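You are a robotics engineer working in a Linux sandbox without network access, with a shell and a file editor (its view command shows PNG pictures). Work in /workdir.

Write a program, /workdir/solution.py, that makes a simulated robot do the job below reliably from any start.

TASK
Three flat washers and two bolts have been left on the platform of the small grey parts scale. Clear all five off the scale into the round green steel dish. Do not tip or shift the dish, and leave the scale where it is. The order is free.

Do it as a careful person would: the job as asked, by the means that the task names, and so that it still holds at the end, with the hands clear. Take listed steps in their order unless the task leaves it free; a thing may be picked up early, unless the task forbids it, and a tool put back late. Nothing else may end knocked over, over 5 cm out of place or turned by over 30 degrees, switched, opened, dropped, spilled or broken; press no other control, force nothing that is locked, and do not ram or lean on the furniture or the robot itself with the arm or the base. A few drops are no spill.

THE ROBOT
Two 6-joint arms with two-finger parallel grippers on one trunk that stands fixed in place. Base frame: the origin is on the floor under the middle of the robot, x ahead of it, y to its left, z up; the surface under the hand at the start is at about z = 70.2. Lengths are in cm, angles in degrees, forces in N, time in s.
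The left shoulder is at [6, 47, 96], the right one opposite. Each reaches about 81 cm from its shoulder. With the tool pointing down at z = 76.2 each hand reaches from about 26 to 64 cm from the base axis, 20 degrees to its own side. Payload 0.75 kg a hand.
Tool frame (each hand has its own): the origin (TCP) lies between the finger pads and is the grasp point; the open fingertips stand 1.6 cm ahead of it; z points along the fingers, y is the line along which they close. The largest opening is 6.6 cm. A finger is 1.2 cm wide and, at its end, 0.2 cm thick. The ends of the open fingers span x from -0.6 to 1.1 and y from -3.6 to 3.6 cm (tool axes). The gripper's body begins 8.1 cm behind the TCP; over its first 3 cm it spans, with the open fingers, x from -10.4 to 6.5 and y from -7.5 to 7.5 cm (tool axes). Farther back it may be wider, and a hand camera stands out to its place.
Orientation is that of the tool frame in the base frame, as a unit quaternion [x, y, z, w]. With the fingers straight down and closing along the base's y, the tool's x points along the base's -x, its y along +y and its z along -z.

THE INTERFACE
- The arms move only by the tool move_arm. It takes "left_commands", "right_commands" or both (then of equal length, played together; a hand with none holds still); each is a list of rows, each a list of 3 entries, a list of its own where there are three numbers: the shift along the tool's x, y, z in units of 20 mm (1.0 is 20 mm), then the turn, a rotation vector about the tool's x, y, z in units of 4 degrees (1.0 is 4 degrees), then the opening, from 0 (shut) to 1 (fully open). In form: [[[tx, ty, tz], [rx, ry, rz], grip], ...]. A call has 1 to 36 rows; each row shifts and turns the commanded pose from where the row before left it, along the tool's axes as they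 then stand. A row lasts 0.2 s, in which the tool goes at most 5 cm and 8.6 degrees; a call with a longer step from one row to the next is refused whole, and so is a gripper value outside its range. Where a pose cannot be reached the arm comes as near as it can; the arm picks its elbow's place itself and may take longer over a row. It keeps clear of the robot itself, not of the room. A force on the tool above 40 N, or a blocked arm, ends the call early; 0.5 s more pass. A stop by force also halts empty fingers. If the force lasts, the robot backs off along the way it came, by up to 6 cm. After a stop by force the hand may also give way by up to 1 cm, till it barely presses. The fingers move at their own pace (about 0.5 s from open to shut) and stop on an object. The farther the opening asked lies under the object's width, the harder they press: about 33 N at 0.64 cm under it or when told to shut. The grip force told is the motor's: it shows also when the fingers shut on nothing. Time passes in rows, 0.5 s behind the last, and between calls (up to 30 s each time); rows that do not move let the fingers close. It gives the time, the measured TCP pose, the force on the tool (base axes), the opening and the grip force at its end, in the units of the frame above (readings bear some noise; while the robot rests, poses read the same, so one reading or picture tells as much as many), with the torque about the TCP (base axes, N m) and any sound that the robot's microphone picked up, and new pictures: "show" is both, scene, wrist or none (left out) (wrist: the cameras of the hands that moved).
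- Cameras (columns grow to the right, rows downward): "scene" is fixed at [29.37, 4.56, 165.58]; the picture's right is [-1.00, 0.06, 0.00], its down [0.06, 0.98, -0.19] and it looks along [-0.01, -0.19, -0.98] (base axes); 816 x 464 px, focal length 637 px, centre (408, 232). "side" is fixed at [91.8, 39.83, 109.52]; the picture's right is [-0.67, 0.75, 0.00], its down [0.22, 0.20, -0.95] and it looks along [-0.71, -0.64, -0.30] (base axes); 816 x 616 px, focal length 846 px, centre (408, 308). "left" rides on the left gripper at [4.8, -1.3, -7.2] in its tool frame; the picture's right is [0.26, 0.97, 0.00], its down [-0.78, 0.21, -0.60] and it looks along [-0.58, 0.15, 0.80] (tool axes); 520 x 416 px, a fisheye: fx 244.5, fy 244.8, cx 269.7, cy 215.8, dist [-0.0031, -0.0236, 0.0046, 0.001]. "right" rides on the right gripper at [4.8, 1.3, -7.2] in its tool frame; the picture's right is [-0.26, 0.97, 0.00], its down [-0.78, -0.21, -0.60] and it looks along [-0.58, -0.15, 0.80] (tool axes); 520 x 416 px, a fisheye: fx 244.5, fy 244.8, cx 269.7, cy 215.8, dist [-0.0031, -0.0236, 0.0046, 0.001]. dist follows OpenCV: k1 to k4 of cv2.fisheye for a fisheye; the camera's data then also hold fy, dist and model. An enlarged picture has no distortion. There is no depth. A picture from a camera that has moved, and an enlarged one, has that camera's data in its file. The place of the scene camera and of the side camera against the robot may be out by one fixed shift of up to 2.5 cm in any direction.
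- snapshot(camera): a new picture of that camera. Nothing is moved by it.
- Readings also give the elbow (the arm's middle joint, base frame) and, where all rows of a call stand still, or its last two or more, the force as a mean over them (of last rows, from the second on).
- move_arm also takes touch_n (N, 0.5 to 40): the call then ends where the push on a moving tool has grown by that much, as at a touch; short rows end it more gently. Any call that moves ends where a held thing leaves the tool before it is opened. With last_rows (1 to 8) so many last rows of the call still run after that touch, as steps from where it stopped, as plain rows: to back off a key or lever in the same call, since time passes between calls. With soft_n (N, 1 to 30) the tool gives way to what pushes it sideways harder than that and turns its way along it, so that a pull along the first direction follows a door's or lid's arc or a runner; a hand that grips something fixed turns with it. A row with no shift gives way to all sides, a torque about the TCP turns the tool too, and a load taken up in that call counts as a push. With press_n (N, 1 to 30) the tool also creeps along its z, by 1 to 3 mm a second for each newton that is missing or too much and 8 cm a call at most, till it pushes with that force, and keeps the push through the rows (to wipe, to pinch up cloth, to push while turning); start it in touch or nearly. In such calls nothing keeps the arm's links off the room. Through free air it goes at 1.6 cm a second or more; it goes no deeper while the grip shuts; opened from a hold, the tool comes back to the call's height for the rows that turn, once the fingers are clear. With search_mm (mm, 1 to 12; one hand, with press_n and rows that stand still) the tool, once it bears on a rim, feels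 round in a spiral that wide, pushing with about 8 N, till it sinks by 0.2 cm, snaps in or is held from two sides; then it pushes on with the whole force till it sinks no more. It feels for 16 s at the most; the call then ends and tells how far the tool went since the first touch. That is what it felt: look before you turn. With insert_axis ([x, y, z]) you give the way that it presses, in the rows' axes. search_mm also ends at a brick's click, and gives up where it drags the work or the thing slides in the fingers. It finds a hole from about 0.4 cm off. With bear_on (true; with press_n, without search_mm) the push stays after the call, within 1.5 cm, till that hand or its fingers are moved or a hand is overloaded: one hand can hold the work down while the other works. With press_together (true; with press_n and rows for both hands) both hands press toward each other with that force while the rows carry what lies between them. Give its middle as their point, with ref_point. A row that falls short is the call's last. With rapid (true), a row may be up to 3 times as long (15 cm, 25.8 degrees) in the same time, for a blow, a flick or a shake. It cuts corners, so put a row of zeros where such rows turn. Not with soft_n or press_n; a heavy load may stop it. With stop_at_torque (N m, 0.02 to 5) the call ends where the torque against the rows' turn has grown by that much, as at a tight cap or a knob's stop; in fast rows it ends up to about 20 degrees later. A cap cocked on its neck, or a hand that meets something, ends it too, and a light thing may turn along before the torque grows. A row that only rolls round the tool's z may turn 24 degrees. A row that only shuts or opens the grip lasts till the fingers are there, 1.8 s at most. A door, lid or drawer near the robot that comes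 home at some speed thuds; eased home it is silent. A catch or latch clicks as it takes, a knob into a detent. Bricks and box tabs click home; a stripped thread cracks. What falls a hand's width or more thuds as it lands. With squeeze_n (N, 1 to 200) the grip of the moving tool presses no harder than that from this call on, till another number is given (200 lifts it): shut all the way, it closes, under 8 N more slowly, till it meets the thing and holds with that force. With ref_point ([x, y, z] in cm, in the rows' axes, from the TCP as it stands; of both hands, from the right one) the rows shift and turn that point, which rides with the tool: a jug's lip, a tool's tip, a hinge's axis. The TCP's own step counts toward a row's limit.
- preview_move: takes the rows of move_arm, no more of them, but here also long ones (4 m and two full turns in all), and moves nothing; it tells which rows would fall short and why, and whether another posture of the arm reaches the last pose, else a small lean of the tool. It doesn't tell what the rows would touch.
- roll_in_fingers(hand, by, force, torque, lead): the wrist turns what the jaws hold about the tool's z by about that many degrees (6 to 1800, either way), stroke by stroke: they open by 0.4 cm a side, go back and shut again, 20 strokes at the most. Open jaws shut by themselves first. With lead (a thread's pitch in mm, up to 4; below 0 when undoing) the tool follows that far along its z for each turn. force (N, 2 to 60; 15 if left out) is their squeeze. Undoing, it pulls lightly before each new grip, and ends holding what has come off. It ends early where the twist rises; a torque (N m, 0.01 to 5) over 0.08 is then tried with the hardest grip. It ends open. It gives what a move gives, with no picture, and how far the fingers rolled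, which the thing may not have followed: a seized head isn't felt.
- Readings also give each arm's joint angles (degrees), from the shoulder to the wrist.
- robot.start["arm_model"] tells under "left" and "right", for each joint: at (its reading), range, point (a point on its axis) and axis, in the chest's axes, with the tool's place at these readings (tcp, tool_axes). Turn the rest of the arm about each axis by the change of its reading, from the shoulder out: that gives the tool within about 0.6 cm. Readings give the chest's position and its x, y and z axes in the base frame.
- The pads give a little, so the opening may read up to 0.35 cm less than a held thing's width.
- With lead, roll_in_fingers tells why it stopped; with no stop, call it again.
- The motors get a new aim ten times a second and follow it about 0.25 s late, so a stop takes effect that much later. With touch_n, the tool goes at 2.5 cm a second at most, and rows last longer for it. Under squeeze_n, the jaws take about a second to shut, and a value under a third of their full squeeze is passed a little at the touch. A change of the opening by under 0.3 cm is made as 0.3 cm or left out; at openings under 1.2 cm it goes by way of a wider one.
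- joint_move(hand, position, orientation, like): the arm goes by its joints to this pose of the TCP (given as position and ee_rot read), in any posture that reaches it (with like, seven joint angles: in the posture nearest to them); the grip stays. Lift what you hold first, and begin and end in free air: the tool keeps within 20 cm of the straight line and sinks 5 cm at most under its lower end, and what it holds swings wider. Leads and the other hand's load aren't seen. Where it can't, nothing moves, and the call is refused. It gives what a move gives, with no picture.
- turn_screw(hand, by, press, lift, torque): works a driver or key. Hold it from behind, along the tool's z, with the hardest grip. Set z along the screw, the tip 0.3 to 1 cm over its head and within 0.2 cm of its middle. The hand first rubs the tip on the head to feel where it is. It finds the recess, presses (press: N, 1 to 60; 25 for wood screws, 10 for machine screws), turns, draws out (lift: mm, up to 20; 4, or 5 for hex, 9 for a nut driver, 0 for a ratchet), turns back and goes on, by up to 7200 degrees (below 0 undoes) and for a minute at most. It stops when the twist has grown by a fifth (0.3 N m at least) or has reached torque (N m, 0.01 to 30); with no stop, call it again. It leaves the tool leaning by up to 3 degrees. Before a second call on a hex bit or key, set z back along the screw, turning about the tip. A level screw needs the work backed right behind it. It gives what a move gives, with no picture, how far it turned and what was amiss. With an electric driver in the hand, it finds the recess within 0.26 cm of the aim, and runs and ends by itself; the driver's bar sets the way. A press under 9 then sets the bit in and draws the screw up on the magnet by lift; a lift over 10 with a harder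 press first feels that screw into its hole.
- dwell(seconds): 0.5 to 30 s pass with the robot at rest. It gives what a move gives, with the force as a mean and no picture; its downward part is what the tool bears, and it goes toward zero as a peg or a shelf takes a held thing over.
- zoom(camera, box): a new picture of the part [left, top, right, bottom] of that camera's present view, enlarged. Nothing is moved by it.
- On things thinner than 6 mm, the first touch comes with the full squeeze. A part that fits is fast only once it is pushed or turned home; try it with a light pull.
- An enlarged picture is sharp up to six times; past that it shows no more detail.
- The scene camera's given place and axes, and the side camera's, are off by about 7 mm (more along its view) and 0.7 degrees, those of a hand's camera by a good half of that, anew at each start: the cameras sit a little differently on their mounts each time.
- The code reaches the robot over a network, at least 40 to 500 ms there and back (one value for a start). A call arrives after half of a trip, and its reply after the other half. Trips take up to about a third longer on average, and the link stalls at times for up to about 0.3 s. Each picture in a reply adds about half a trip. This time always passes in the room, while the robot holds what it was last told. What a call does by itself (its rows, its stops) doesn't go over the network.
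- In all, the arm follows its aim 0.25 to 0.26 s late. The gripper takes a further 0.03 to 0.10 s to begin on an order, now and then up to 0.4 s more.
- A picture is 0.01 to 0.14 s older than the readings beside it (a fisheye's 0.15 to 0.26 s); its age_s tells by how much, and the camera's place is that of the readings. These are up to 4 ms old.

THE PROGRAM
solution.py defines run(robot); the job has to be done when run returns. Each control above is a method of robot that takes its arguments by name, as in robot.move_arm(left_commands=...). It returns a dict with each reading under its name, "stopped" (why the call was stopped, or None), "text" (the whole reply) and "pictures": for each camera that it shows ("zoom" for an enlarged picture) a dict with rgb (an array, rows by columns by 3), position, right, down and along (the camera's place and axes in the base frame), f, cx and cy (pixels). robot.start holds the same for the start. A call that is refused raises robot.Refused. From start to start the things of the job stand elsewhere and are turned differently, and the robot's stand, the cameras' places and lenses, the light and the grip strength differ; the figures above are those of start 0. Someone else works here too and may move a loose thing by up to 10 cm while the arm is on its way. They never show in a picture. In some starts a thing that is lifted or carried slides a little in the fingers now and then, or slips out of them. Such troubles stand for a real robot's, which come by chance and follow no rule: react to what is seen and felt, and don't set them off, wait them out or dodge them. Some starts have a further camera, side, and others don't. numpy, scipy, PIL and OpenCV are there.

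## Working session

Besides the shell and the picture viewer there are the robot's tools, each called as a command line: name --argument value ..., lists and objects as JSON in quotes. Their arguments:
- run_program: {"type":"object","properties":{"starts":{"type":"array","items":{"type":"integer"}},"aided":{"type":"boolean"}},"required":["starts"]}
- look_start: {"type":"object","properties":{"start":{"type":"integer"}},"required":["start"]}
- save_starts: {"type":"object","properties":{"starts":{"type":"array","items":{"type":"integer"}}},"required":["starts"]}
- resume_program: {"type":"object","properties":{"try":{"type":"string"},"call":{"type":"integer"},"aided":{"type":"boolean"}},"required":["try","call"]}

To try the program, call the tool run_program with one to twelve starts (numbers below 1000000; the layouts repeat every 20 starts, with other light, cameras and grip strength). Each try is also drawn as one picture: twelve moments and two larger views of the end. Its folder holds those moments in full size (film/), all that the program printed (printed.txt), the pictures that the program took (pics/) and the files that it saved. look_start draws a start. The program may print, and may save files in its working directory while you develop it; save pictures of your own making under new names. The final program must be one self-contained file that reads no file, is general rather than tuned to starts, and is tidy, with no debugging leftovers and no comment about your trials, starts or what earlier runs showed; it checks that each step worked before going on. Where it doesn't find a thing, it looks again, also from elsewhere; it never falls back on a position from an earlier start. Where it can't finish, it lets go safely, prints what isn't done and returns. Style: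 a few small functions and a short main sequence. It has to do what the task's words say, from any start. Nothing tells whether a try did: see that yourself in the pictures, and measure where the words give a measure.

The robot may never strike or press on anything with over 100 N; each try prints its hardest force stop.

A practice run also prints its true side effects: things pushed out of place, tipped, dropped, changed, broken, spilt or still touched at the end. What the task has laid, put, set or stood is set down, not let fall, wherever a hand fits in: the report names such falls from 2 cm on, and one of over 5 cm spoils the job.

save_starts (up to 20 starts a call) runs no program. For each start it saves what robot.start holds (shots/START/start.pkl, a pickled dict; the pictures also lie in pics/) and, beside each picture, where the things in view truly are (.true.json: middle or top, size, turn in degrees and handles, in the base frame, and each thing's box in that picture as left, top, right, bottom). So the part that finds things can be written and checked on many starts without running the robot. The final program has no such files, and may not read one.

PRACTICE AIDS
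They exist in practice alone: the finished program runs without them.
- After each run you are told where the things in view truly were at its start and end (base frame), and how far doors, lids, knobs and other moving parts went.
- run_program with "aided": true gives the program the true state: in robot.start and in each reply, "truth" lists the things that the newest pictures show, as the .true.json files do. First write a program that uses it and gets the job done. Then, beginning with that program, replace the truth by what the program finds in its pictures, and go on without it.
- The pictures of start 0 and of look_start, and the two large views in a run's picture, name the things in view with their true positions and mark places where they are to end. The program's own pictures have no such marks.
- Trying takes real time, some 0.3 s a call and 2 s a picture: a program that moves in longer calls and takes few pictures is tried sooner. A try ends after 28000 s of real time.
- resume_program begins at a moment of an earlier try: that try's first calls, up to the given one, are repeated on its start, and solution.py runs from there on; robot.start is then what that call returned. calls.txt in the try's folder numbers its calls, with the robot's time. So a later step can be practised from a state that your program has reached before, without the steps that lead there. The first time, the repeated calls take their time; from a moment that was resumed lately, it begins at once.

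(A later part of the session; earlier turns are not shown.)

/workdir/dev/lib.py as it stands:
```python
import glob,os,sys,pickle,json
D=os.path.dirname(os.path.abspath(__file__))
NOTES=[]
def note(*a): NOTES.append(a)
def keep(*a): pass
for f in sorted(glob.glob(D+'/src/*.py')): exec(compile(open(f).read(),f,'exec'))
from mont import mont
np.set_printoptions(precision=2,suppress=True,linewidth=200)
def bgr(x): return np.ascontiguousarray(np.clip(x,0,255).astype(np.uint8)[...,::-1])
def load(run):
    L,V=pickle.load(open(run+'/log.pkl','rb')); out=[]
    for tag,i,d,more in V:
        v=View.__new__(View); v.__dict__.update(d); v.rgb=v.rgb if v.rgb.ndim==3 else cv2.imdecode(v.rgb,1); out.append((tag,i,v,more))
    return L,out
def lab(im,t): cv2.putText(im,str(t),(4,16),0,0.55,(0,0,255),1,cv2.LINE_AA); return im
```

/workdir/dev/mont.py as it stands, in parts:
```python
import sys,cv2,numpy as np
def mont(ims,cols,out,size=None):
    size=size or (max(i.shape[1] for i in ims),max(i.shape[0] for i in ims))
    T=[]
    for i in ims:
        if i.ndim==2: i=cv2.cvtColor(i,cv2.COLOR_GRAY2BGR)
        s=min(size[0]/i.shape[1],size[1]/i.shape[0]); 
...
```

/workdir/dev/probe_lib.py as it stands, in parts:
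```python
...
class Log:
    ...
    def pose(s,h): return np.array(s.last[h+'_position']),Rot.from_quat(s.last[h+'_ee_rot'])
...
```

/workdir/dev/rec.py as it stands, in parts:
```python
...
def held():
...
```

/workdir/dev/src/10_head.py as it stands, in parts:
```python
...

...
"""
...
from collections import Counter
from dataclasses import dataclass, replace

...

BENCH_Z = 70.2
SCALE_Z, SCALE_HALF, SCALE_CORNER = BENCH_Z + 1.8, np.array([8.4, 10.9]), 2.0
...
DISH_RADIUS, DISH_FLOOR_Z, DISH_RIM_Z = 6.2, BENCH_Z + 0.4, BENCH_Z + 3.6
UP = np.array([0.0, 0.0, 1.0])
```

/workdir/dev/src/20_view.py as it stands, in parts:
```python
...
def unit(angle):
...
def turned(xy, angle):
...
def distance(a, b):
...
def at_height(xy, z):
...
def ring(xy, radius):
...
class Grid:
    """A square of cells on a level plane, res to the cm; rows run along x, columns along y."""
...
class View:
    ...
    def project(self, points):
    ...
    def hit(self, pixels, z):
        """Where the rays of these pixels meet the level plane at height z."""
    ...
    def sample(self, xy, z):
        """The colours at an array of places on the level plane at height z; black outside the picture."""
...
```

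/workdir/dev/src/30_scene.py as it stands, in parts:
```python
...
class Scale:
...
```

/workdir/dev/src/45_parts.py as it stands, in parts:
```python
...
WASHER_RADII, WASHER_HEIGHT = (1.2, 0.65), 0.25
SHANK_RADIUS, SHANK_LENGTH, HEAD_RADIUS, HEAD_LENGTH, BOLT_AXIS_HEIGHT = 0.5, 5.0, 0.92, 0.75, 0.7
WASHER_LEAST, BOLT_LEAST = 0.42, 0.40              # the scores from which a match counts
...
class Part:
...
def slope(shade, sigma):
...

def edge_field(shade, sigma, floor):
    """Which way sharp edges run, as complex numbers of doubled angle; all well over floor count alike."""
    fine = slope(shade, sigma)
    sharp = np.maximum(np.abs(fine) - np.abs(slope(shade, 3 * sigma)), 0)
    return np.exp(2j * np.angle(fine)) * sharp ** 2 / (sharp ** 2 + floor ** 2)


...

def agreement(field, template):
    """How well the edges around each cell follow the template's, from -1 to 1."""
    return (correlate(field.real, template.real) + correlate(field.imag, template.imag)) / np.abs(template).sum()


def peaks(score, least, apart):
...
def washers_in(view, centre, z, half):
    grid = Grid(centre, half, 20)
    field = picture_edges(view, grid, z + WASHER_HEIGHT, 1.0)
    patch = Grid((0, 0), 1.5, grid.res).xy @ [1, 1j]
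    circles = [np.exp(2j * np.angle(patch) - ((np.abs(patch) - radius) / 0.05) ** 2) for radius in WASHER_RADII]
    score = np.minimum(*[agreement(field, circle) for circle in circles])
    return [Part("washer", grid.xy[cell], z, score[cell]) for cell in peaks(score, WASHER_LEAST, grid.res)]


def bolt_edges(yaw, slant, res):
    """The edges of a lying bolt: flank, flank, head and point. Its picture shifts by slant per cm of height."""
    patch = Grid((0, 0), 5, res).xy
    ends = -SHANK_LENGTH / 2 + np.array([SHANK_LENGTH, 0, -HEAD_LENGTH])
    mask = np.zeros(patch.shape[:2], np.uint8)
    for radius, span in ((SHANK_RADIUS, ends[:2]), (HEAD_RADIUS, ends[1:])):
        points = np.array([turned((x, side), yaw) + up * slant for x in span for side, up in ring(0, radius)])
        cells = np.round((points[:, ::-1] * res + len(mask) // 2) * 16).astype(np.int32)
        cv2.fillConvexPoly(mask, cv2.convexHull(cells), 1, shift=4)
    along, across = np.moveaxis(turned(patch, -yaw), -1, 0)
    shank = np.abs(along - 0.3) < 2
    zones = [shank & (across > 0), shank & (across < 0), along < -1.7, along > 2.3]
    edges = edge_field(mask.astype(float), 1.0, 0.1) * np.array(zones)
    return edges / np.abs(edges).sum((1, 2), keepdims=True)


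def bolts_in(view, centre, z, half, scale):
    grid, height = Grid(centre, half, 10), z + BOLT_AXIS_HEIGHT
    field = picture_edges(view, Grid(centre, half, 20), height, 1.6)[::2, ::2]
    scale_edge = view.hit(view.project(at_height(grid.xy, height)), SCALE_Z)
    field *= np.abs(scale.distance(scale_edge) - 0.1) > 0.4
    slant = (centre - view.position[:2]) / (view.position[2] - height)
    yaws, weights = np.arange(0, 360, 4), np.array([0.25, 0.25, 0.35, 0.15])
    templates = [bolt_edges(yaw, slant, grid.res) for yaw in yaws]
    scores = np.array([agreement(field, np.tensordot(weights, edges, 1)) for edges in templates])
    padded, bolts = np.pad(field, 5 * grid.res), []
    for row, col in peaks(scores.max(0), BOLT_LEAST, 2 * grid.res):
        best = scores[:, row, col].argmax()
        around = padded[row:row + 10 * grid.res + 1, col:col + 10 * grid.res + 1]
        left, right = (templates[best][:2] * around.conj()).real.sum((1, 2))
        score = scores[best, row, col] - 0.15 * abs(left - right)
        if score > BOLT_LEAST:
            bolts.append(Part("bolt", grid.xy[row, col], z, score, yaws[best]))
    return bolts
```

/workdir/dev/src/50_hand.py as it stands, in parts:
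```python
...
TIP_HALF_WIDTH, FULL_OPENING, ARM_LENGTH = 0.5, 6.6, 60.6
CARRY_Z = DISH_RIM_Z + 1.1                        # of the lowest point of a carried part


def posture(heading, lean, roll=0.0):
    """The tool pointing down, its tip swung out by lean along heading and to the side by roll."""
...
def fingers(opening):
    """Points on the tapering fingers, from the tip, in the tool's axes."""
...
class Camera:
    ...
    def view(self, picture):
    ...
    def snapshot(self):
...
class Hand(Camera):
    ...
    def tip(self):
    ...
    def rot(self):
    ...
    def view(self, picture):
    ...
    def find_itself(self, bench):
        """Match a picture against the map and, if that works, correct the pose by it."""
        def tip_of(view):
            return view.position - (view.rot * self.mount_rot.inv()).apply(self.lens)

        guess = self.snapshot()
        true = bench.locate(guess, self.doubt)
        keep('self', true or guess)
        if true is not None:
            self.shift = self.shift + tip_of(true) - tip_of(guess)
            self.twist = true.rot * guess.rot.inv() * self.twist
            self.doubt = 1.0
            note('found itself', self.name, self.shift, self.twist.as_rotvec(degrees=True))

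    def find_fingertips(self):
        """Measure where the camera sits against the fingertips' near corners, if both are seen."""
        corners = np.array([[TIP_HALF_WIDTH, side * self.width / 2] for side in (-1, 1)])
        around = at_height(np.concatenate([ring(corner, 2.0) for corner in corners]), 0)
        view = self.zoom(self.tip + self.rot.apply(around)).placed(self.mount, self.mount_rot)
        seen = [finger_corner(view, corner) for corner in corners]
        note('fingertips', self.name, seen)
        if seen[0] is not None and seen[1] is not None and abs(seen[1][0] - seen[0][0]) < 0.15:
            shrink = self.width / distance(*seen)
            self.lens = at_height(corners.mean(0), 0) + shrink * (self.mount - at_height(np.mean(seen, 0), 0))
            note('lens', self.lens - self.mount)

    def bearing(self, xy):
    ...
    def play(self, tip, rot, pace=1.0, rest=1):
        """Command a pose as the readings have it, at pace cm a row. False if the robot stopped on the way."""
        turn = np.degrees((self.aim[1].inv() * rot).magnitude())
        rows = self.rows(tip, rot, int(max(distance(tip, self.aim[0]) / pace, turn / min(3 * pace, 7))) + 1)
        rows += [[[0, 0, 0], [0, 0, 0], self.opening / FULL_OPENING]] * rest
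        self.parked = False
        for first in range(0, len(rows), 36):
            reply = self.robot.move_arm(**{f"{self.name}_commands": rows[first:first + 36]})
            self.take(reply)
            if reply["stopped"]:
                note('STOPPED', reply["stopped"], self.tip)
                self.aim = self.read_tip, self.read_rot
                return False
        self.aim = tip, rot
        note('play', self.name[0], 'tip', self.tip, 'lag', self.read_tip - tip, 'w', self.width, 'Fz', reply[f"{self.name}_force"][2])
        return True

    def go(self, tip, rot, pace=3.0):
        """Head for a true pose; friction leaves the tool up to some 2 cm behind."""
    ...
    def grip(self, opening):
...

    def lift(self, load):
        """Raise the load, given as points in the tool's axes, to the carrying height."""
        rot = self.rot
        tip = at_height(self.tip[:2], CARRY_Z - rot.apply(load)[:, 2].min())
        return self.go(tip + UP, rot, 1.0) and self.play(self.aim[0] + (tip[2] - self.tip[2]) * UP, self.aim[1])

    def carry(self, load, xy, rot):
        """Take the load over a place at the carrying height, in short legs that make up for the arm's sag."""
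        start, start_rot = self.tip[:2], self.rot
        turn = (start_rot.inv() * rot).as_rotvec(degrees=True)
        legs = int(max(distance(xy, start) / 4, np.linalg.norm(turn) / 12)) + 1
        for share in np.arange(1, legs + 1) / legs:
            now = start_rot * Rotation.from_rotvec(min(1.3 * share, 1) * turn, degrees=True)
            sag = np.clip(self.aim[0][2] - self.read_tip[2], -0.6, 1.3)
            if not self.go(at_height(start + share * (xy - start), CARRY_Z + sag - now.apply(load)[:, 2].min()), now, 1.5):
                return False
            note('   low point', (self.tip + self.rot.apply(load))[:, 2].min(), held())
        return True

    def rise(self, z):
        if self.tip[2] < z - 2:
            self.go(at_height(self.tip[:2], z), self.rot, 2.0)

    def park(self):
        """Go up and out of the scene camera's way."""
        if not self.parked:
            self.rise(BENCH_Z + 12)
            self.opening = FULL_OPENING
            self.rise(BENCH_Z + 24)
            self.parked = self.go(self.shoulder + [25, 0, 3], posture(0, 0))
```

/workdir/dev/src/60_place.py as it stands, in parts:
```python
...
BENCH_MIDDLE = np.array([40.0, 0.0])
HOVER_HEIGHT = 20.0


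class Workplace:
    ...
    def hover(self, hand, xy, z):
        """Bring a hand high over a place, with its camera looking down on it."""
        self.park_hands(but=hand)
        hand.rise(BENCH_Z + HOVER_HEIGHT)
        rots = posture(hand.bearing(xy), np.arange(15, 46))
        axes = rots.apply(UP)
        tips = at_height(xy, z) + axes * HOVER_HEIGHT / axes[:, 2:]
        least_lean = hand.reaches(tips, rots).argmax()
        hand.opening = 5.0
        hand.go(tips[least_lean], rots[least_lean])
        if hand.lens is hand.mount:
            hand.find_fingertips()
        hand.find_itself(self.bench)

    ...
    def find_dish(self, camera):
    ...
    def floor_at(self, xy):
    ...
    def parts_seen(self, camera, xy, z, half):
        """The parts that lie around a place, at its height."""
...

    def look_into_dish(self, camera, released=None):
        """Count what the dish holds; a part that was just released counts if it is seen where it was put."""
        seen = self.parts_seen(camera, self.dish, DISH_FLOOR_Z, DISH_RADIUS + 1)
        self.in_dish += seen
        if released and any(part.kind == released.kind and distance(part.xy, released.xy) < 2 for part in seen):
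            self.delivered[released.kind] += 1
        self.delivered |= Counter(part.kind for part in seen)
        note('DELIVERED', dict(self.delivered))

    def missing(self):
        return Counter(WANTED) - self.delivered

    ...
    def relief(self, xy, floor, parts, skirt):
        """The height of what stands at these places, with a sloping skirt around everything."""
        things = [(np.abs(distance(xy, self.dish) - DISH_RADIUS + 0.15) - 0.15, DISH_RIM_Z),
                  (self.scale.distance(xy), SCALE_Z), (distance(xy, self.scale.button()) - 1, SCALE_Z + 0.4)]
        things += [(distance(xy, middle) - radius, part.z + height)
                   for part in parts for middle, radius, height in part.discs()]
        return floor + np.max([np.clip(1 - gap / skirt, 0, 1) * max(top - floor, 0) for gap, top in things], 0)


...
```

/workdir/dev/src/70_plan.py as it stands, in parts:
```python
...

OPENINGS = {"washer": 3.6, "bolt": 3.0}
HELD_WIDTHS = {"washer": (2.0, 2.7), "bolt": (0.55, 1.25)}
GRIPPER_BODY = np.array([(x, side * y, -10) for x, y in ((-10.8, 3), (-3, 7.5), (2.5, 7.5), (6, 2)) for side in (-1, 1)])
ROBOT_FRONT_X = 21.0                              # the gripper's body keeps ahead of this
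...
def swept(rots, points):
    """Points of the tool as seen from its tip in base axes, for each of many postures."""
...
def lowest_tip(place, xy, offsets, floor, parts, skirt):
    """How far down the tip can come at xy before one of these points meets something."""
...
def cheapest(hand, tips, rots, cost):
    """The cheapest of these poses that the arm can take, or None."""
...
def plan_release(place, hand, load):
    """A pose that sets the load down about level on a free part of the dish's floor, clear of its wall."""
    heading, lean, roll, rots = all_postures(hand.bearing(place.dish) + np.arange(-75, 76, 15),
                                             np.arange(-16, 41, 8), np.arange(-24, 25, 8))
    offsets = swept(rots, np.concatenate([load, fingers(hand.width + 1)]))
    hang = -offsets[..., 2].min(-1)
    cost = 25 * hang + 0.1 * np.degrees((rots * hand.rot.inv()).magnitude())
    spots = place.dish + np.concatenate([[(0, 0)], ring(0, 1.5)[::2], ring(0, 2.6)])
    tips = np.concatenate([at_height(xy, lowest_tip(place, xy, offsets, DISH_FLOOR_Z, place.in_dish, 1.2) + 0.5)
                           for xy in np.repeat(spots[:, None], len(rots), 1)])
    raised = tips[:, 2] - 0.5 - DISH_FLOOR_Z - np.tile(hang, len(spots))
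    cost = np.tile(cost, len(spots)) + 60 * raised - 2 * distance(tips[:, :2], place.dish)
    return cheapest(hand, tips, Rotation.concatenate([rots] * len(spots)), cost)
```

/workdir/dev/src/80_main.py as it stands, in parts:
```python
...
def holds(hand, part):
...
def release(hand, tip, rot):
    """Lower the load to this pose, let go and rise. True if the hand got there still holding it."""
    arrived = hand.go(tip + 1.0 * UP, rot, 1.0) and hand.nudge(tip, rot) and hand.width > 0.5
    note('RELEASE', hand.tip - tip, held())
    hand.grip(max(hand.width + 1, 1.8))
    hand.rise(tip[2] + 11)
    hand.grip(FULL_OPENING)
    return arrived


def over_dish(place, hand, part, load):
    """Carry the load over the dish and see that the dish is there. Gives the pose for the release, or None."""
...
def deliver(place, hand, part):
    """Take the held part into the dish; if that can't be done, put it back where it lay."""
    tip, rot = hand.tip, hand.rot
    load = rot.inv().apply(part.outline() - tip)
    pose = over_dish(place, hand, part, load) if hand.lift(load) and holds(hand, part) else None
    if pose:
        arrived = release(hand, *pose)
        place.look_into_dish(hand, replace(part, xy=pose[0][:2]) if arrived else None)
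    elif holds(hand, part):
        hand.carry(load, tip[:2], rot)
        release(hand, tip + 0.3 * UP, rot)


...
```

View /tmp/m.png

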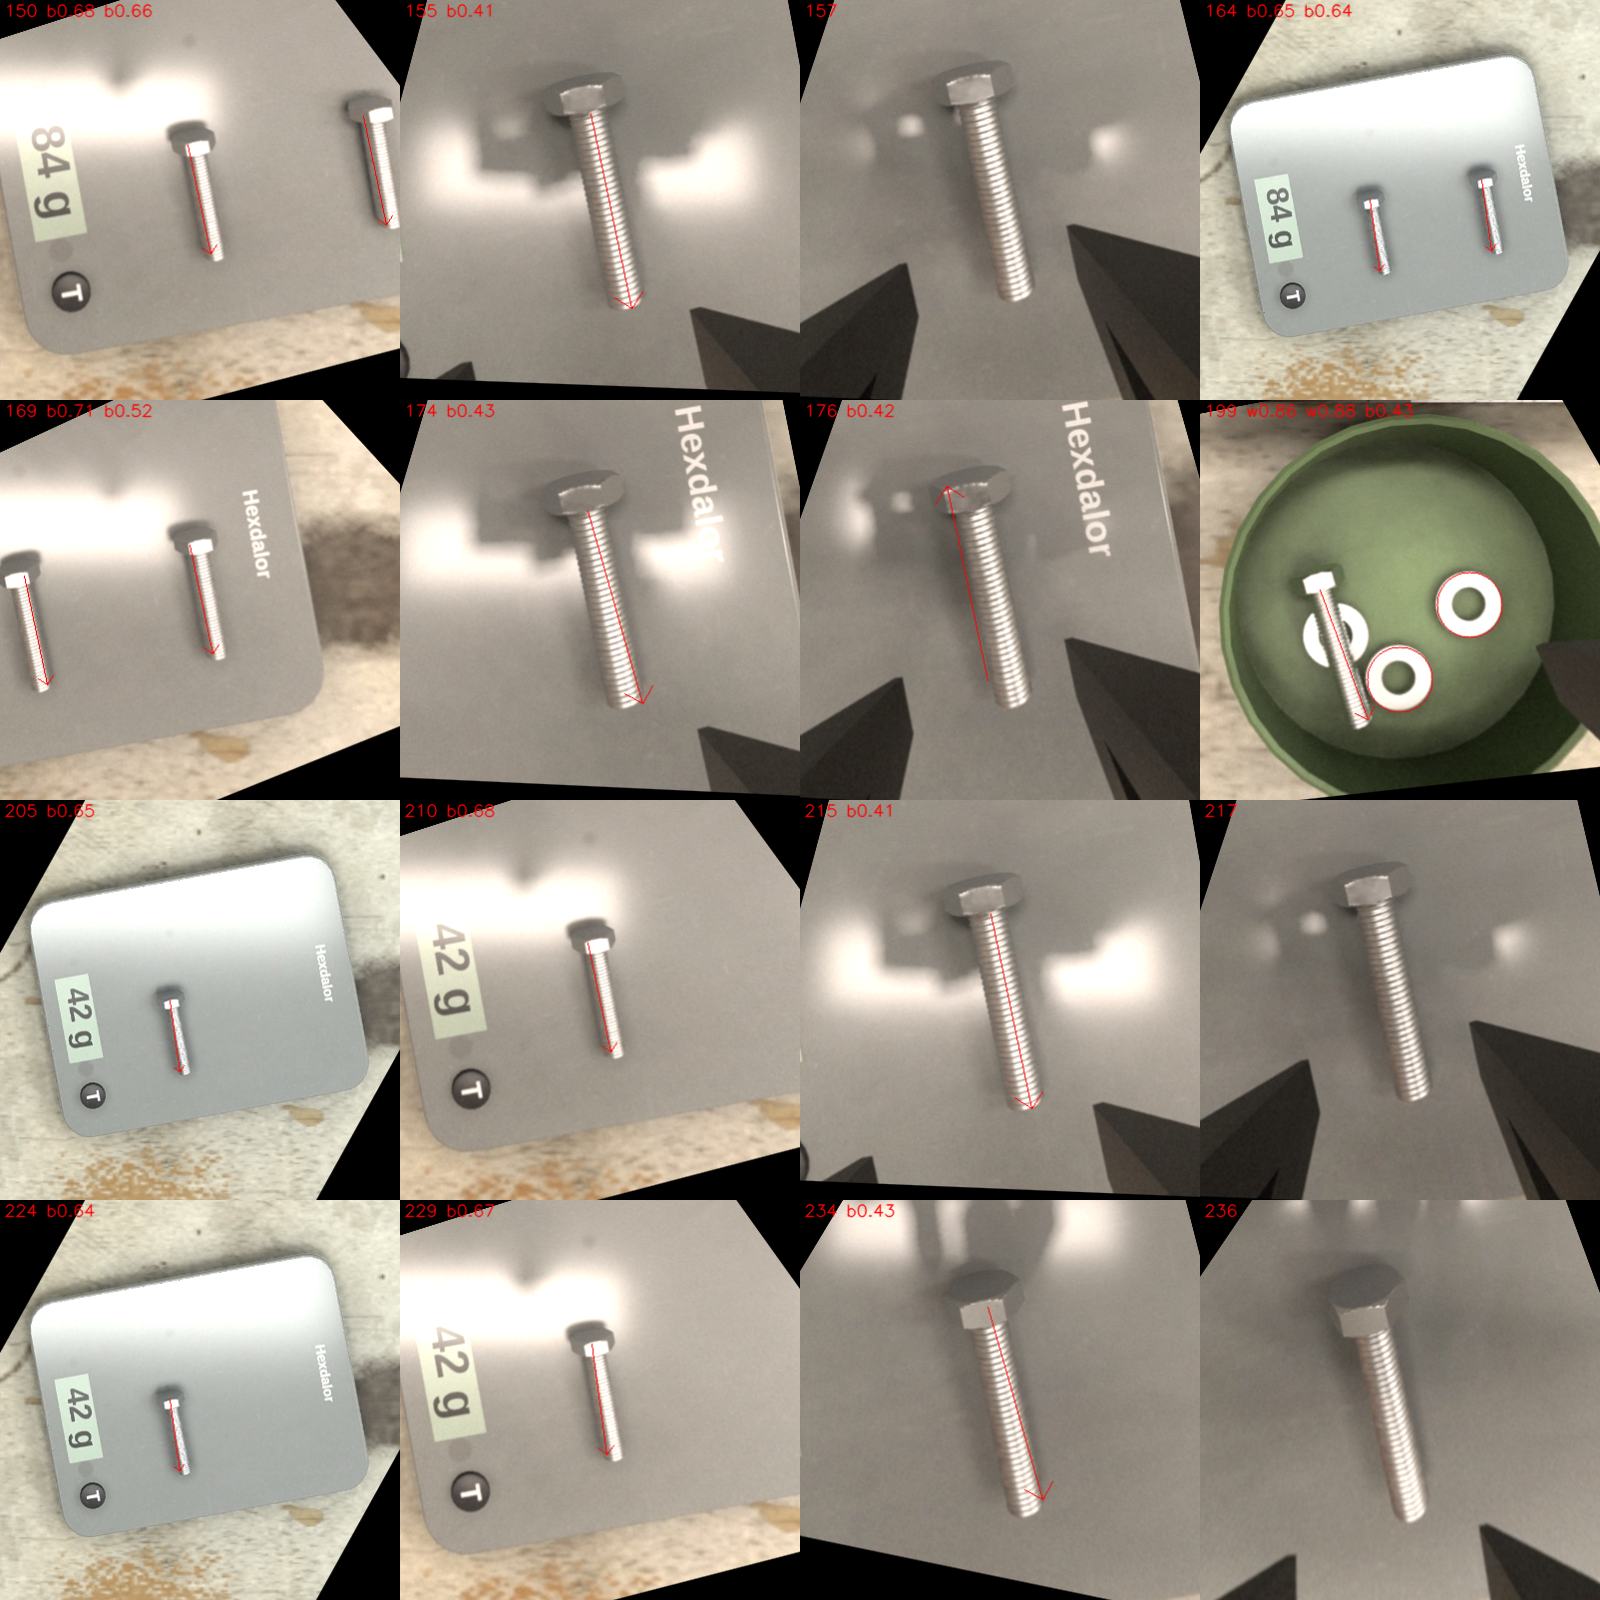

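```bash
cd /workdir/dev; python - <<'E'
p='src/45_parts.py'; s=open(p).read()
a=s.index('def edge_field'); b=s.index('def agreement')
s=s[:a]+'''def edge_field(shade, sigma, floor, strictness=1):
    """Which way sharp edges run, as complex numbers of doubled angle; all well over floor count alike.

    At a strictness of 4 single edges drop out too, and only fine ripples such as a thread are left.
    """
    fine = slope(shade, sigma)
    way = np.exp(1j * np.angle(fine))
    sharp = np.maximum(np.abs(fine) - strictness * np.abs((slope(shade, 3 * sigma) / way).real), 0)
    return way ** 2 * sharp ** 2 / (sharp ** 2 + floor ** 2)


def picture_edges(view, grid, z, sigma, floor, strictness=1):
    grey = view.sample(grid.xy, z).mean(-1)
    usable = ndimage.minimum_filter(grey > 0.25 * np.median(grey[grey > 0] if grey.any() else 1), grid.res // 3)
    return edge_field(np.log(grey + 8), sigma, floor, strictness) * usable


'''+s[b:]
s=s.replace("z + WASHER_HEIGHT, 1.0)","z + WASHER_HEIGHT, 1.0, 0.006)")
a=s.index('def bolt_edges')
s=s[:a]+'''def bolt_edges(yaw, slant, res):
    """The edges of a lying bolt: flank, flank, head and point. Its picture shifts by slant per cm of height."""
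    patch = Grid((0, 0), 5, res).xy
    ends = -SHANK_LENGTH / 2 + np.array([SHANK_LENGTH, 0, -HEAD_LENGTH])
    mask = np.zeros(patch.shape[:2], np.uint8)
    for radius, span in ((SHANK_RADIUS, ends[:2]), (HEAD_RADIUS, ends[1:])):
        points = np.array([turned((x, side), yaw) + up * slant for x in span for side, up in ring(0, radius)])
        cells = np.round((points[:, ::-1] * res + len(mask) // 2) * 16).astype(np.int32)
        cv2.fillConvexPoly(mask, cv2.convexHull(cells), 1, shift=4)
    along, across = np.moveaxis(turned(patch, -yaw), -1, 0)
    shank = np.abs(along - 0.3) < 2
    zones = [shank & (across > 0), shank & (across < 0), along < -1.7, along > 2.3]
    edges = edge_field(mask.astype(float), 1.0, 0.1) * np.array(zones)
    return edges / np.abs(edges).sum((1, 2), keepdims=True)


def thread_ripples(yaw, res):
    """Ripples across a bolt's shank, and none beside it."""
    along, across = np.abs(np.moveaxis(turned(Grid((0, 0), 3.5, res).xy, -yaw), -1, 0))
    shank = np.maximum(1 - (across / SHANK_RADIUS) ** 2, 0) * (along < SHANK_LENGTH / 2)
    beside = (along < 3.2) & (across < 1.1) & (shank == 0)
    return np.exp(2j * np.radians(yaw)) * (shank / shank.sum() - beside / beside.sum())


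def bolts_in(view, centre, z, half, scale):
    grid, height = Grid(centre, half, 10), z + BOLT_AXIS_HEIGHT
    outline = picture_edges(view, Grid(centre, half, 20), height, 1.6, 0.004)[::2, ::2]
    outline *= np.abs(scale.distance(view.hit(view.project(at_height(grid.xy, height)), SCALE_Z)) - 0.1) > 0.4
    ripples = ndimage.gaussian_filter(picture_edges(view, Grid(centre, half, 40), height, 1.0, 0.01, 4), 2)[::4, ::4]
    slant = (centre - view.position[:2]) / (view.position[2] - height)
    yaws, weights = np.arange(0, 360, 4), np.array([0.25, 0.25, 0.35, 0.15])
    templates = [bolt_edges(yaw, slant, grid.res) for yaw in yaws]
    threads = [agreement(ripples, thread_ripples(yaw, grid.res)) for yaw in yaws[yaws < 180]]
    scores = np.array([agreement(outline, np.tensordot(weights, edges, 1)) for edges in templates])
    scores += TW * np.maximum(threads * 2, 0)
    padded, bolts = np.pad(outline, 5 * grid.res), []
    for row, col in peaks(scores.max(0), BOLT_LEAST, 12):
        best = scores[:, row, col].argmax()
        around = padded[row:row + 10 * grid.res + 1, col:col + 10 * grid.res + 1]
        left, right = (templates[best][:2] * around.conj()).real.sum((1, 2))
        score = scores[best, row, col] - 0.15 * abs(left - right)
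        if score > BOLT_LEAST:
            bolts.append(Part("bolt", grid.xy[row, col], z, score, yaws[best]))
            bolts[-1].thread = (threads * 2)[best][row, col]
    return bolts


'''
s=s.replace("TW *","1.5 *")
open(p,'w').write(s)
E
cat > t_det.py <<'E'
"""t_det.py run... : rerun detectors on kept views; compare with truth"""
from lib import *
import lib,time
lib.WASHER_LEAST=lib.BOLT_LEAST=0.2
from multiprocessing import Pool
cv2.setNumThreads(1)
def one(a):
    run,i,v,m=a; xy,z,half,sc,_,T=m; t0=time.time()
    P=washers_in(v,xy,z,half)+bolts_in(v,xy,z,half,Scale(*sc)); s=''
    for kind in('washer','bolt'):
        good=[];bad=[Part('',np.zeros(2),0,0)]
        TT=[x for x in T if x[0]==kind]
        for p in sorted([p for p in P if p.kind==kind],key=lambda p:-p.score):
            e=[p.xy-x[1]-(0.4*unit(x[3]) if kind=='bolt' else 0) for x in TT]
            j=np.argmin([np.linalg.norm(x) for x in e]) if e else None
            if e and np.linalg.norm(e[j])<1.2:
                good.append(f'{p.score:.2f}'+(f'(t{getattr(p,"thread",0):.2f} e{turned(e[j],-TT[j][3]).round(1)} {(p.yaw-TT[j][3]+180)%360-180:.0f})' if kind=='bolt' else '')); TT.pop(j)
            else: bad.append(p)
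        b=max(bad,key=lambda p:p.score)
        s+=f' {kind[0]} {" ".join(good)} bad {b.score:.2f}'+(f'(t{b.thread:.2f})' if hasattr(b,'thread') else '')
    return f'{run[-7:]} {i} h{v.position[2]-z:.0f}'+s+f' {time.time()-t0:.1f}s'
J=[]
for run in sys.argv[1:]:
    lo,hi=0,1e9
    if ':' in run: run,lo,hi=run.split(':'); lo,hi=int(lo),int(hi)
    L,V=load(run); J+=[(run,i,v,m) for t,i,v,m in V if t=='parts' and lo<=i<=hi]
with Pool(2) as p: print('\n'.join(p.map(one,J)))
E
time python t_det.py ../runs/007_start2:99:300 ../runs/007_start14:0:50
```

```text
_start2 99 h94 w 0.70 bad 0.29 b 0.78(t0.08 e[-0.2 -0.1] -2) 0.77(t0.07 e[-0.2 -0.1] -2) bad 0.30(t-0.00) 3.4s
_start2 106 h27 w 0.91 bad 0.22 b 0.53(t0.01 e[ 0.1 -0.1] 2) 0.38(t0.02 e[-0.4  0.2] 2) bad 0.25(t-0.00) 2.2s
_start2 111 h16 w 0.77 bad 0.00 b  bad 0.25(t0.01) 1.4s
_start2 113 h12 w 0.77 bad 0.00 b  bad 0.23(t0.00) 1.5s
_start2 115 h9 w 0.85 bad 0.00 b  bad 0.22(t0.00) 1.4s
_start2 118 h8 w 0.82 bad 0.00 b  bad 0.26(t0.00) 1.1s
_start2 138 h19 w 0.91 0.91 0.90 bad 0.00 b  bad 0.37(t0.02) 2.1s
_start2 145 h94 w  bad 0.30 b 0.76(t0.07 e[-0.2 -0.1] -2) 0.73(t0.07 e[-0.2 -0.1] -2) bad 0.30(t-0.00) 2.9s
_start2 150 h27 w  bad 0.31 b 0.75(t0.06 e[-0.2 -0.1] 2) 0.73(t0.03 e[-0.1 -0.2] 2) bad 0.20(t-0.00) 2.5s
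_start2 155 h16 w  bad 0.00 b 0.61(t0.13 e[0.1 0.1] 2) bad 0.25(t0.01) 1.2s
_start2 157 h12 w  bad 0.20 b 0.48(t0.09 e[ 0.2 -0.1] 2) bad 0.00 1.5s
_start2 164 h94 w  bad 0.31 b 0.76(t0.08 e[-0.2 -0.1] -2) 0.74(t0.07 e[-0.2 -0.1] -2) bad 0.31(t0.00) 3.3s
_start2 169 h27 w  bad 0.00 b 0.81(t0.06 e[-0.2 -0.1] 2) 0.65(t0.10 e[-0.2  0.2] 2) bad 0.21(t-0.00) 2.3s
_start2 174 h16 w  bad 0.00 b 0.61(t0.12 e[0.1 0.2] 6) bad 0.26(t0.01) 1.5s
_start2 176 h12 w  bad 0.00 b 0.53(t0.10 e[0.2 0.3] 6) bad 0.00 2.2s
_start2 199 h18 w 0.88 0.86 0.22 bad 0.00 b 0.54(t0.05 e[0.  0.2] 5) bad 0.42(t0.02) 1.7s
_start2 205 h94 w  bad 0.24 b 0.75(t0.07 e[-0.2 -0.1] -2) bad 0.30(t0.00) 3.3s
_start2 210 h27 w  bad 0.25 b 0.78(t0.06 e[-0.2 -0.1] 2) bad 0.23(t0.00) 2.2s
_start2 215 h16 w  bad 0.00 b 0.62(t0.13 e[0.1 0.1] 2) bad 0.24(t0.01) 1.4s
_start2 217 h12 w  bad 0.00 b 0.46(t0.08 e[ 0.2 -0.2] 2) bad 0.21(t-0.02) 1.5s
_start2 224 h94 w  bad 0.24 b 0.75(t0.07 e[-0.2 -0.1] -2) bad 0.31(t-0.00) 3.8s
_start2 229 h27 w  bad 0.26 b 0.78(t0.06 e[-0.2 -0.1] -2) bad 0.22(t0.00) 3.2s
_start2 234 h14 w  bad 0.00 b 0.57(t0.10 e[-0.1  0.2] 6) bad 0.20(t0.00) 1.5s
_start2 236 h10 w  bad 0.00 b 0.53(t0.08 e[0.1 0.2] 6) bad 0.00 1.2s
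_start2 243 h94 w  bad 0.24 b 0.76(t0.08 e[-0.2 -0.1] -2) bad 0.29(t-0.00) 4.1s
_start2 248 h27 w  bad 0.25 b 0.75(t0.06 e[-0.2 -0.1] -2) bad 0.24(t0.00) 3.2s
_start2 253 h16 w  bad 0.00 b 0.64(t0.13 e[0.1 0.1] 2) bad 0.24(t0.01) 1.7s
_start2 255 h12 w  bad 0.00 b 0.47(t0.10 e[0.2 0.3] 6) bad 0.00 2.0s
_start2 280 h19 w 0.91 0.39 0.28 bad 0.00 b 0.65(t0.06 e[-0.1  0.1] -3) 0.50(t0.02 e[-0.1  0.2] 1) bad 0.37(t0.01) 1.7s
_start2 286 h94 w  bad 0.29 b  bad 0.28(t-0.00) 3.5s
_start2 289 h27 w  bad 0.32 b  bad 0.27(t-0.00) 3.9s
start14 9 h99 w 0.83 0.69 0.51 bad 0.28 b 0.83(t0.11 e[-0.  0.] 1) 0.81(t0.12 e[-0.1  0.1] 1) bad 0.29(t-0.00) 3.7s
start14 17 h27 w 0.93 0.89 0.66 bad 0.32 b 0.41(t0.00 e[-0.3 -0.2] -3) bad 0.23(t0.00) 1.9s
start14 22 h16 w 0.83 0.70 bad 0.22 b  bad 0.24(t0.01) 1.2s
start14 24 h12 w 0.88 0.73 bad 0.23 b  bad 0.25(t0.01) 1.2s
start14 26 h9 w 0.85 bad 0.00 b  bad 0.24(t0.01) 0.9s
start14 30 h8 w 0.83 bad 0.00 b  bad 0.21(t0.01) 1.1s
start14 39 h99 w 0.85 0.70 0.50 bad 0.28 b 0.79(t0.12 e[-0.1  0.1] 1) 0.75(t0.09 e[0. 0.] 3) bad 0.30(t0.00) 4.0s
start14 45 h25 w 0.95 0.93 0.92 bad 0.25 b 0.48(t0.00 e[-0.1  0.3] 3) 0.40(t0.00 e[-0.2 -0.2] -3) bad 0.25(t-0.00) 2.0s
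start14 50 h14 w 0.88 0.72 0.57 bad 0.00 b  bad 0.28(t0.00) 1.4s
real	0m45.934s
user	1m10.464s
sys	0m2.391s
```

```bash
cd /workdir/dev; cat > /tmp/a.py <<'E'
import sys; sys.path.insert(0,'/workdir/dev')
from lib import *
L,V=load('/workdir/runs/007_start2'); ims=[]
for t,i,v,m in V:
    if t=='parts' and i in(157,176,236):
        xy=m[0]; g=Grid(xy,4,40); grey=v.sample(g.xy,72.7).mean(-1); ims.append(lab(bgr(np.dstack([grey]*3)),i))
        for res,sig,fl,st in((40,1.0,0.01,4),(40,0.7,0.01,4),(40,1.0,0.004,2.5),(40,0.7,0.01,2.5)):
            f=picture_edges(v,Grid(xy,4,res),72.7,sig,fl,st)
            a=(f*np.exp(-2j*np.radians(10))).real
            ims.append(lab(bgr(np.dstack([128+127*a]*3)),f'{sig} {fl} {st} {agreement(ndimage.gaussian_filter(f,2)[::4,::4],thread_ripples(10,10)).max():.2f}'))
mont(ims,5,'/tmp/m.png')
E
python /tmp/a.py
```

```text
(no output)
```

View /tmp/m.png

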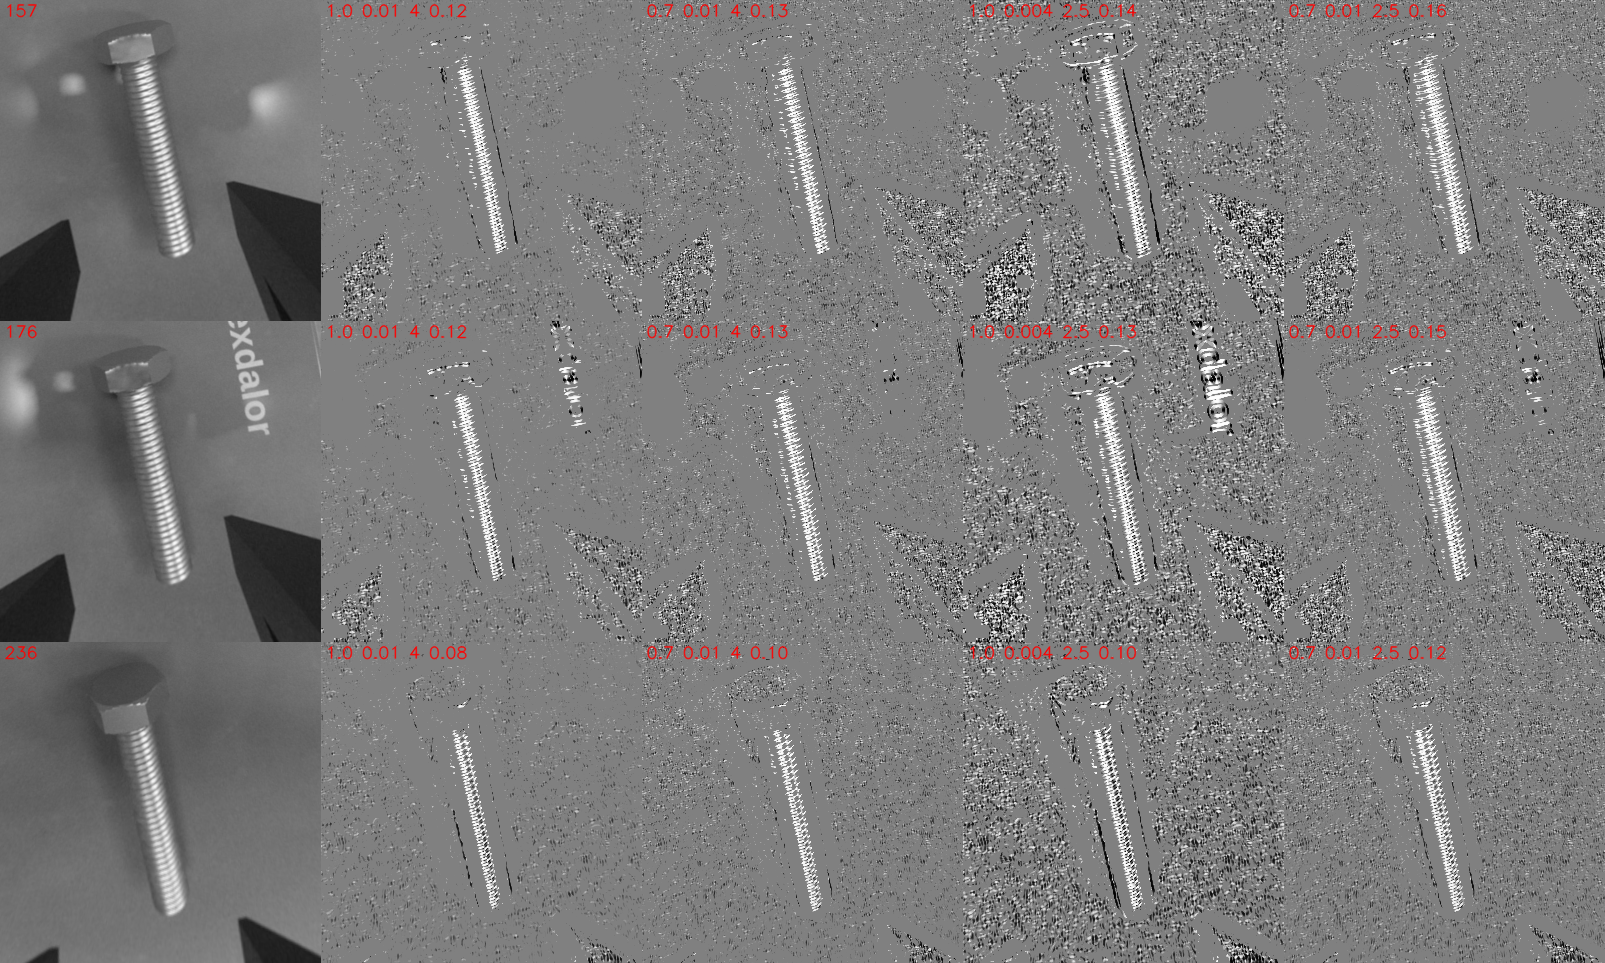

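```bash
cd /workdir/dev; python - <<'E'
def sub(p,*pairs):
    s=open(p).read()
    for a,b in zip(pairs[::2],pairs[1::2]):
        assert s.count(a)==1,(p,a,s.count(a)); s=s.replace(a,b)
    open(p,'w').write(s)
def between(p,a,b,new):
    s=open(p).read(); i=s.index(a); j=s.index(b,i+1) if b else len(s); open(p,'w').write(s[:i]+new+s[j:])
open('ed.py','w').write('''def sub(p,*pairs):
    p='/workdir/dev/src/'+p; s=open(p).read()
    for a,b in zip(pairs[::2],pairs[1::2]):
        assert s.count(a)==1,(p,a,s.count(a)); s=s.replace(a,b)
    open(p,'w').write(s)
def between(p,a,b,new):
    p='/workdir/dev/src/'+p; s=open(p).read(); i=s.index(a); j=s.index(b,i+1) if b else len(s); open(p,'w').write(s[:i]+new+s[j:])
''')
sub('src/45_parts.py',"height, 1.0, 0.01, 4)","height, 0.7, 0.01, 3)","strictness of 4","strictness of 3","(across / SHANK_RADIUS) ** 2, 0)","(across / 0.3) ** 2, 0)",
 "beside = (along < 3.2) & (across < 1.1) & (shank == 0)","beside = (along < 3.2) & (across < 1.1) & ((across > SHANK_RADIUS) | (along > SHANK_LENGTH / 2))","1.5 * np.maximum","2 * np.maximum")
between('src/50_hand.py','    def lift(self','    def rise(','''    def lift(self, load):
        """Raise the load, given as points in the tool's axes, to the carrying height. True once it is there."""
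        for _ in range(5):
            short = CARRY_Z - self.tip[2] - self.rot.apply(load)[:, 2].min()
            if short < 0.45:
                return True
            if not self.play(self.aim[0] + max(short, 0.8) * UP, self.aim[1]):
                break
        return False

    def carry(self, load, xy, rot):
        """Take the load over a place at the carrying height, in short legs that make up for the arm's sag."""
        if not self.lift(load):
            return False
        start, start_rot = self.tip[:2], self.rot
        turn = (start_rot.inv() * rot).as_rotvec(degrees=True)
        legs = int(max(distance(xy, start) / 3.5, np.linalg.norm(turn) / 12)) + 1
        for leg in range(1, legs + 1):
            now = start_rot * Rotation.from_rotvec(min(1.3 * leg / legs, 1) * turn, degrees=True)
            sag = self.aim[0][2] - self.read_tip[2]
            if leg == 1 and sag > 1.5:
                sag -= 0.7                        # part of the lag from lifting goes as the arm sets off
            z = CARRY_Z + sag - now.apply(load)[:, 2].min()
            if not (self.go(at_height(start + leg / legs * (xy - start), z), now, 1.5) and self.lift(load)):
                return False
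            note('   low point', (self.tip + self.rot.apply(load))[:, 2].min(), held())
        return True

''')
between('src/50_hand.py','    def rise(',None,'''    def rise(self):
        """Go straight up, clear of the scale and the dish."""
        if self.tip[2] < DISH_RIM_Z + 5:
            self.go(at_height(self.tip[:2], DISH_RIM_Z + 9), self.rot, 2.0)

    def withdraw(self):
        """Go up and back towards the shoulder, clear of everything on the bench."""
        self.rise()
        if self.tip[2] < HOVER_Z - 3:
            self.go(at_height(self.tip[:2] - 8 * unit(self.bearing(self.tip[:2])), HOVER_Z + 2), self.rot)

    def park(self):
        """Get out of the scene camera's way."""
        if not self.parked:
            self.withdraw()
            self.opening = FULL_OPENING
            self.parked = self.go(self.shoulder + [25, 0, 3], posture(0, 0))


''')
sub('src/50_hand.py','''            if reply["stopped"]:
                note('STOPPED', reply["stopped"], self.tip)''','''            if reply["stopped"] or "out of reach" in reply["text"]:
                note('STOPPED', reply["stopped"], [l for l in reply["text"].split('\\n') if 'reach' in l], self.tip)''',
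 "False if the robot stopped on the way.","False if it stopped or fell short.",
 "of a carried part\n","of a carried part\nHOVER_Z = SCALE_Z + 20\n")
sub('src/60_place.py',"HOVER_HEIGHT = 20.0\n","","hand.rise(BENCH_Z + HOVER_HEIGHT)","hand.withdraw()","axes * HOVER_HEIGHT /","axes * (HOVER_Z - z) /",
 "        if hand.lens is hand.mount:\n            hand.find_fingertips()\n        hand.find_itself","        hand.find_itself",
 "- DISH_RADIUS + 0.15) - 0.15, DISH_RIM_Z)","- DISH_RADIUS + 0.15) - 0.4, DISH_RIM_Z + 0.3)")
sub('src/50_hand.py',"        guess = self.snapshot()\n","        if self.lens is self.mount and self.opening > 2:\n            self.find_fingertips()\n        guess = self.snapshot()\n",
 "        seen = [finger_corner","        keep('fingers', view, corners)\n        seen = [finger_corner")
between('src/60_place.py','    def look_into_dish','    def missing','''    def look_into_dish(self, camera):
        seen = self.parts_seen(camera, self.dish, DISH_FLOOR_Z, DISH_RADIUS + 1)
        self.in_dish += seen
        self.delivered |= Counter(part.kind for part in seen if part.score > 0.55)
        note('DELIVERED', dict(self.delivered))

''')
between('src/70_plan.py','    offsets = swept(rots, np.concatenate',None,'''    offsets = swept(rots, np.concatenate([load, fingers(hand.width + RELEASE_GAP)]))
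    hang = -offsets[..., 2].min(-1)
    below_rim = offsets[..., 2] + hang[:, None] < DISH_RIM_Z - DISH_FLOOR_Z
    awkward = 25 * hang + 0.1 * np.degrees((rots * hand.rot.inv()).magnitude())
    tips, costs = [], []
    for spot in np.concatenate([[(0, 0)], ring(0, 1.0)[::2], ring(0, 1.8)]):
        xy = np.tile(place.dish + spot, (len(rots), 1))
        z = lowest_tip(place, xy, offsets, DISH_FLOOR_Z, place.in_dish, 0.5)
        to_wall = DISH_RADIUS - (np.linalg.norm(spot + offsets[..., :2], axis=-1) * below_rim).max(-1)
        tips.append(at_height(xy, z + 0.6))
        costs.append(awkward + 40 * (z - DISH_FLOOR_Z - hang) + 100 * np.maximum(1.6 - to_wall, 0) - np.hypot(*spot))
    return cheapest(hand, np.concatenate(tips), Rotation.concatenate([rots] * len(tips)), np.concatenate(costs))


''')
sub('src/70_plan.py','"bolt": 3.0}','"bolt": 2.5}','GRIPPER_BODY =','RELEASE_GAP = 0.8\nGRIPPER_BODY =')
sub('src/80_main.py',"    hand.grip(max(hand.width + 1, 1.8))\n    hand.rise(tip[2] + 11)\n","    hand.grip(max(hand.width + RELEASE_GAP, 1.5))\n    hand.rise()\n",
"    pose = over_dish(place, hand, part, load) if hand.lift(load) and holds(hand, part) else None\n","    pose = over_dish(place, hand, part, load)\n",
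'''        arrived = release(hand, *pose)
        place.look_into_dish(hand, replace(part, xy=pose[0][:2]) if arrived else None)
''','''        arrived = release(hand, *pose)
        if arrived and place.find_dish(hand) and place.floor_at(pose[0][:2]) == DISH_FLOOR_Z:
            place.delivered[part.kind] += 1
        place.look_into_dish(hand)
''')
sub('src/10_head.py',"dataclass, replace","dataclass")
E
time python t_det.py ../runs/007_start2:130:300 ../runs/007_start14:0:50 | cut -c1-150; cat > /tmp/a.py <<'E'
import sys; sys.path.insert(0,'/workdir/dev')
from lib import *
print(sorted(os.listdir('/workdir/runs/007_start14/pics'))[:14])
E
python /tmp/a.py
```

```text
_start2 138 h19 w 0.91 0.91 0.90 bad 0.00 b  bad 0.36(t0.01) 3.2s
_start2 145 h94 w  bad 0.30 b 0.73(t0.14 e[-0.3  0.2] 6) 0.70(t0.13 e[-0.2  0.2] 6) bad 0.30(t-0.00) 3.9s
_start2 150 h27 w  bad 0.31 b 0.79(t0.12 e[-0.2  0.2] 6) 0.77(t0.06 e[-0.2 -0. ] -2) bad 0.20(t0.00) 2.4s
_start2 155 h16 w  bad 0.00 b 0.86(t0.23 e[0.1 0.1] 2) bad 0.26(t0.01) 1.2s
_start2 157 h12 w  bad 0.20 b 0.65(t0.19 e[0.1 0.2] 6) bad 0.00 1.7s
_start2 164 h94 w  bad 0.31 b 0.75(t0.14 e[-0.2  0.1] 6) 0.71(t0.13 e[-0.2  0.2] 6) bad 0.31(t-0.00) 4.6s
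_start2 169 h27 w  bad 0.00 b 0.81(t0.17 e[-0.2  0.1] 6) 0.81(t0.04 e[-0.2 -0.1] 2) bad 0.21(t-0.00) 2.8s
_start2 174 h16 w  bad 0.00 b 0.85(t0.23 e[0.1 0.1] 2) bad 0.28(t0.02) 1.2s
_start2 176 h12 w  bad 0.00 b 0.70(t0.17 e[0.3 0.3] 6) bad 0.00 1.4s
_start2 199 h18 w 0.88 0.86 0.22 bad 0.00 b 0.67(t0.11 e[-0.   0.1] 5) bad 0.43(t0.02) 1.6s
_start2 205 h94 w  bad 0.24 b 0.75(t0.14 e[-0.2  0.1] 6) bad 0.30(t-0.00) 4.4s
_start2 210 h27 w  bad 0.25 b 0.77(t0.12 e[-0.2  0.2] 6) bad 0.24(t0.00) 2.2s
_start2 215 h16 w  bad 0.00 b 0.88(t0.23 e[0.1 0.1] 2) bad 0.25(t0.02) 1.0s
_start2 217 h12 w  bad 0.00 b 0.64(t0.17 e[0.1 0.2] 6) bad 0.00 1.9s
_start2 224 h94 w  bad 0.24 b 0.75(t0.14 e[-0.2  0.1] 6) bad 0.31(t-0.00) 3.5s
_start2 229 h27 w  bad 0.26 b 0.80(t0.06 e[-0.2 -0.1] -2) bad 0.22(t-0.00) 2.9s
_start2 234 h14 w  bad 0.00 b 0.75(t0.17 e[-0.1  0.1] 6) bad 0.20(t0.00) 1.6s
_start2 236 h10 w  bad 0.00 b 0.67(t0.13 e[0.2 0.2] 6) bad 0.00 1.5s
_start2 243 h94 w  bad 0.24 b 0.75(t0.14 e[-0.2  0.1] 6) bad 0.29(t-0.00) 3.6s
_start2 248 h27 w  bad 0.25 b 0.79(t0.07 e[-0.2 -0.1] -2) bad 0.23(t-0.00) 3.1s
_start2 253 h16 w  bad 0.00 b 0.89(t0.23 e[0.1 0.1] 2) bad 0.25(t0.01) 1.3s
_start2 255 h12 w  bad 0.00 b 0.74(t0.20 e[0.1 0.2] 2) bad 0.00 2.0s
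_start2 280 h19 w 0.91 0.39 0.28 bad 0.00 b 0.75(t0.13 e[-0. -0.] -3) 0.54(t0.03 e[-0.1  0.2] 1) bad 0.38(t0.02) 2.0s
_start2 286 h94 w  bad 0.29 b  bad 0.28(t-0.00) 3.2s
_start2 289 h27 w  bad 0.32 b  bad 0.27(t-0.00) 3.2s
start14 9 h99 w 0.83 0.69 0.51 bad 0.28 b 0.97(t0.17 e[-0.1  0.1] 1) 0.96(t0.17 e[-0.1  0.1] 1) bad 0.29(t-0.00) 4.2s
start14 17 h27 w 0.93 0.89 0.66 bad 0.32 b 0.43(t0.00 e[-0.2 -0.1] -3) bad 0.22(t-0.00) 2.1s
start14 22 h16 w 0.83 0.70 bad 0.22 b  bad 0.26(t0.02) 1.4s
start14 24 h12 w 0.88 0.73 bad 0.23 b  bad 0.27(t0.01) 1.3s
start14 26 h9 w 0.85 bad 0.00 b  bad 0.24(t0.01) 1.5s
start14 30 h8 w 0.83 bad 0.00 b  bad 0.20(t0.00) 1.2s
start14 39 h99 w 0.85 0.70 0.50 bad 0.28 b 0.95(t0.16 e[-0.1  0.1] 1) 0.88(t0.13 e[0. 0.] 3) bad 0.30(t-0.00) 1.9s
start14 45 h25 w 0.95 0.93 0.92 bad 0.25 b 0.48(t-0.00 e[-0.1  0.3] 3) 0.40(t0.00 e[-0.2 -0.2] -3) bad 0.25(t0.00) 1.3s
start14 50 h14 w 0.88 0.72 0.57 bad 0.00 b  bad 0.28(t0.00) 0.6s
['000_left.json', '000_left.png', '000_right.json', '000_right.png', '000_scene.json', '000_scene.png', '000_side.json', '000_side.png', '004_scene.json', '004_scene.png', '005_zoom.json', '005_zoom.png', '006_scene.json', '006_scene.png']
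real	0m41.338s
user	1m0.223s
sys	0m2.248s
```

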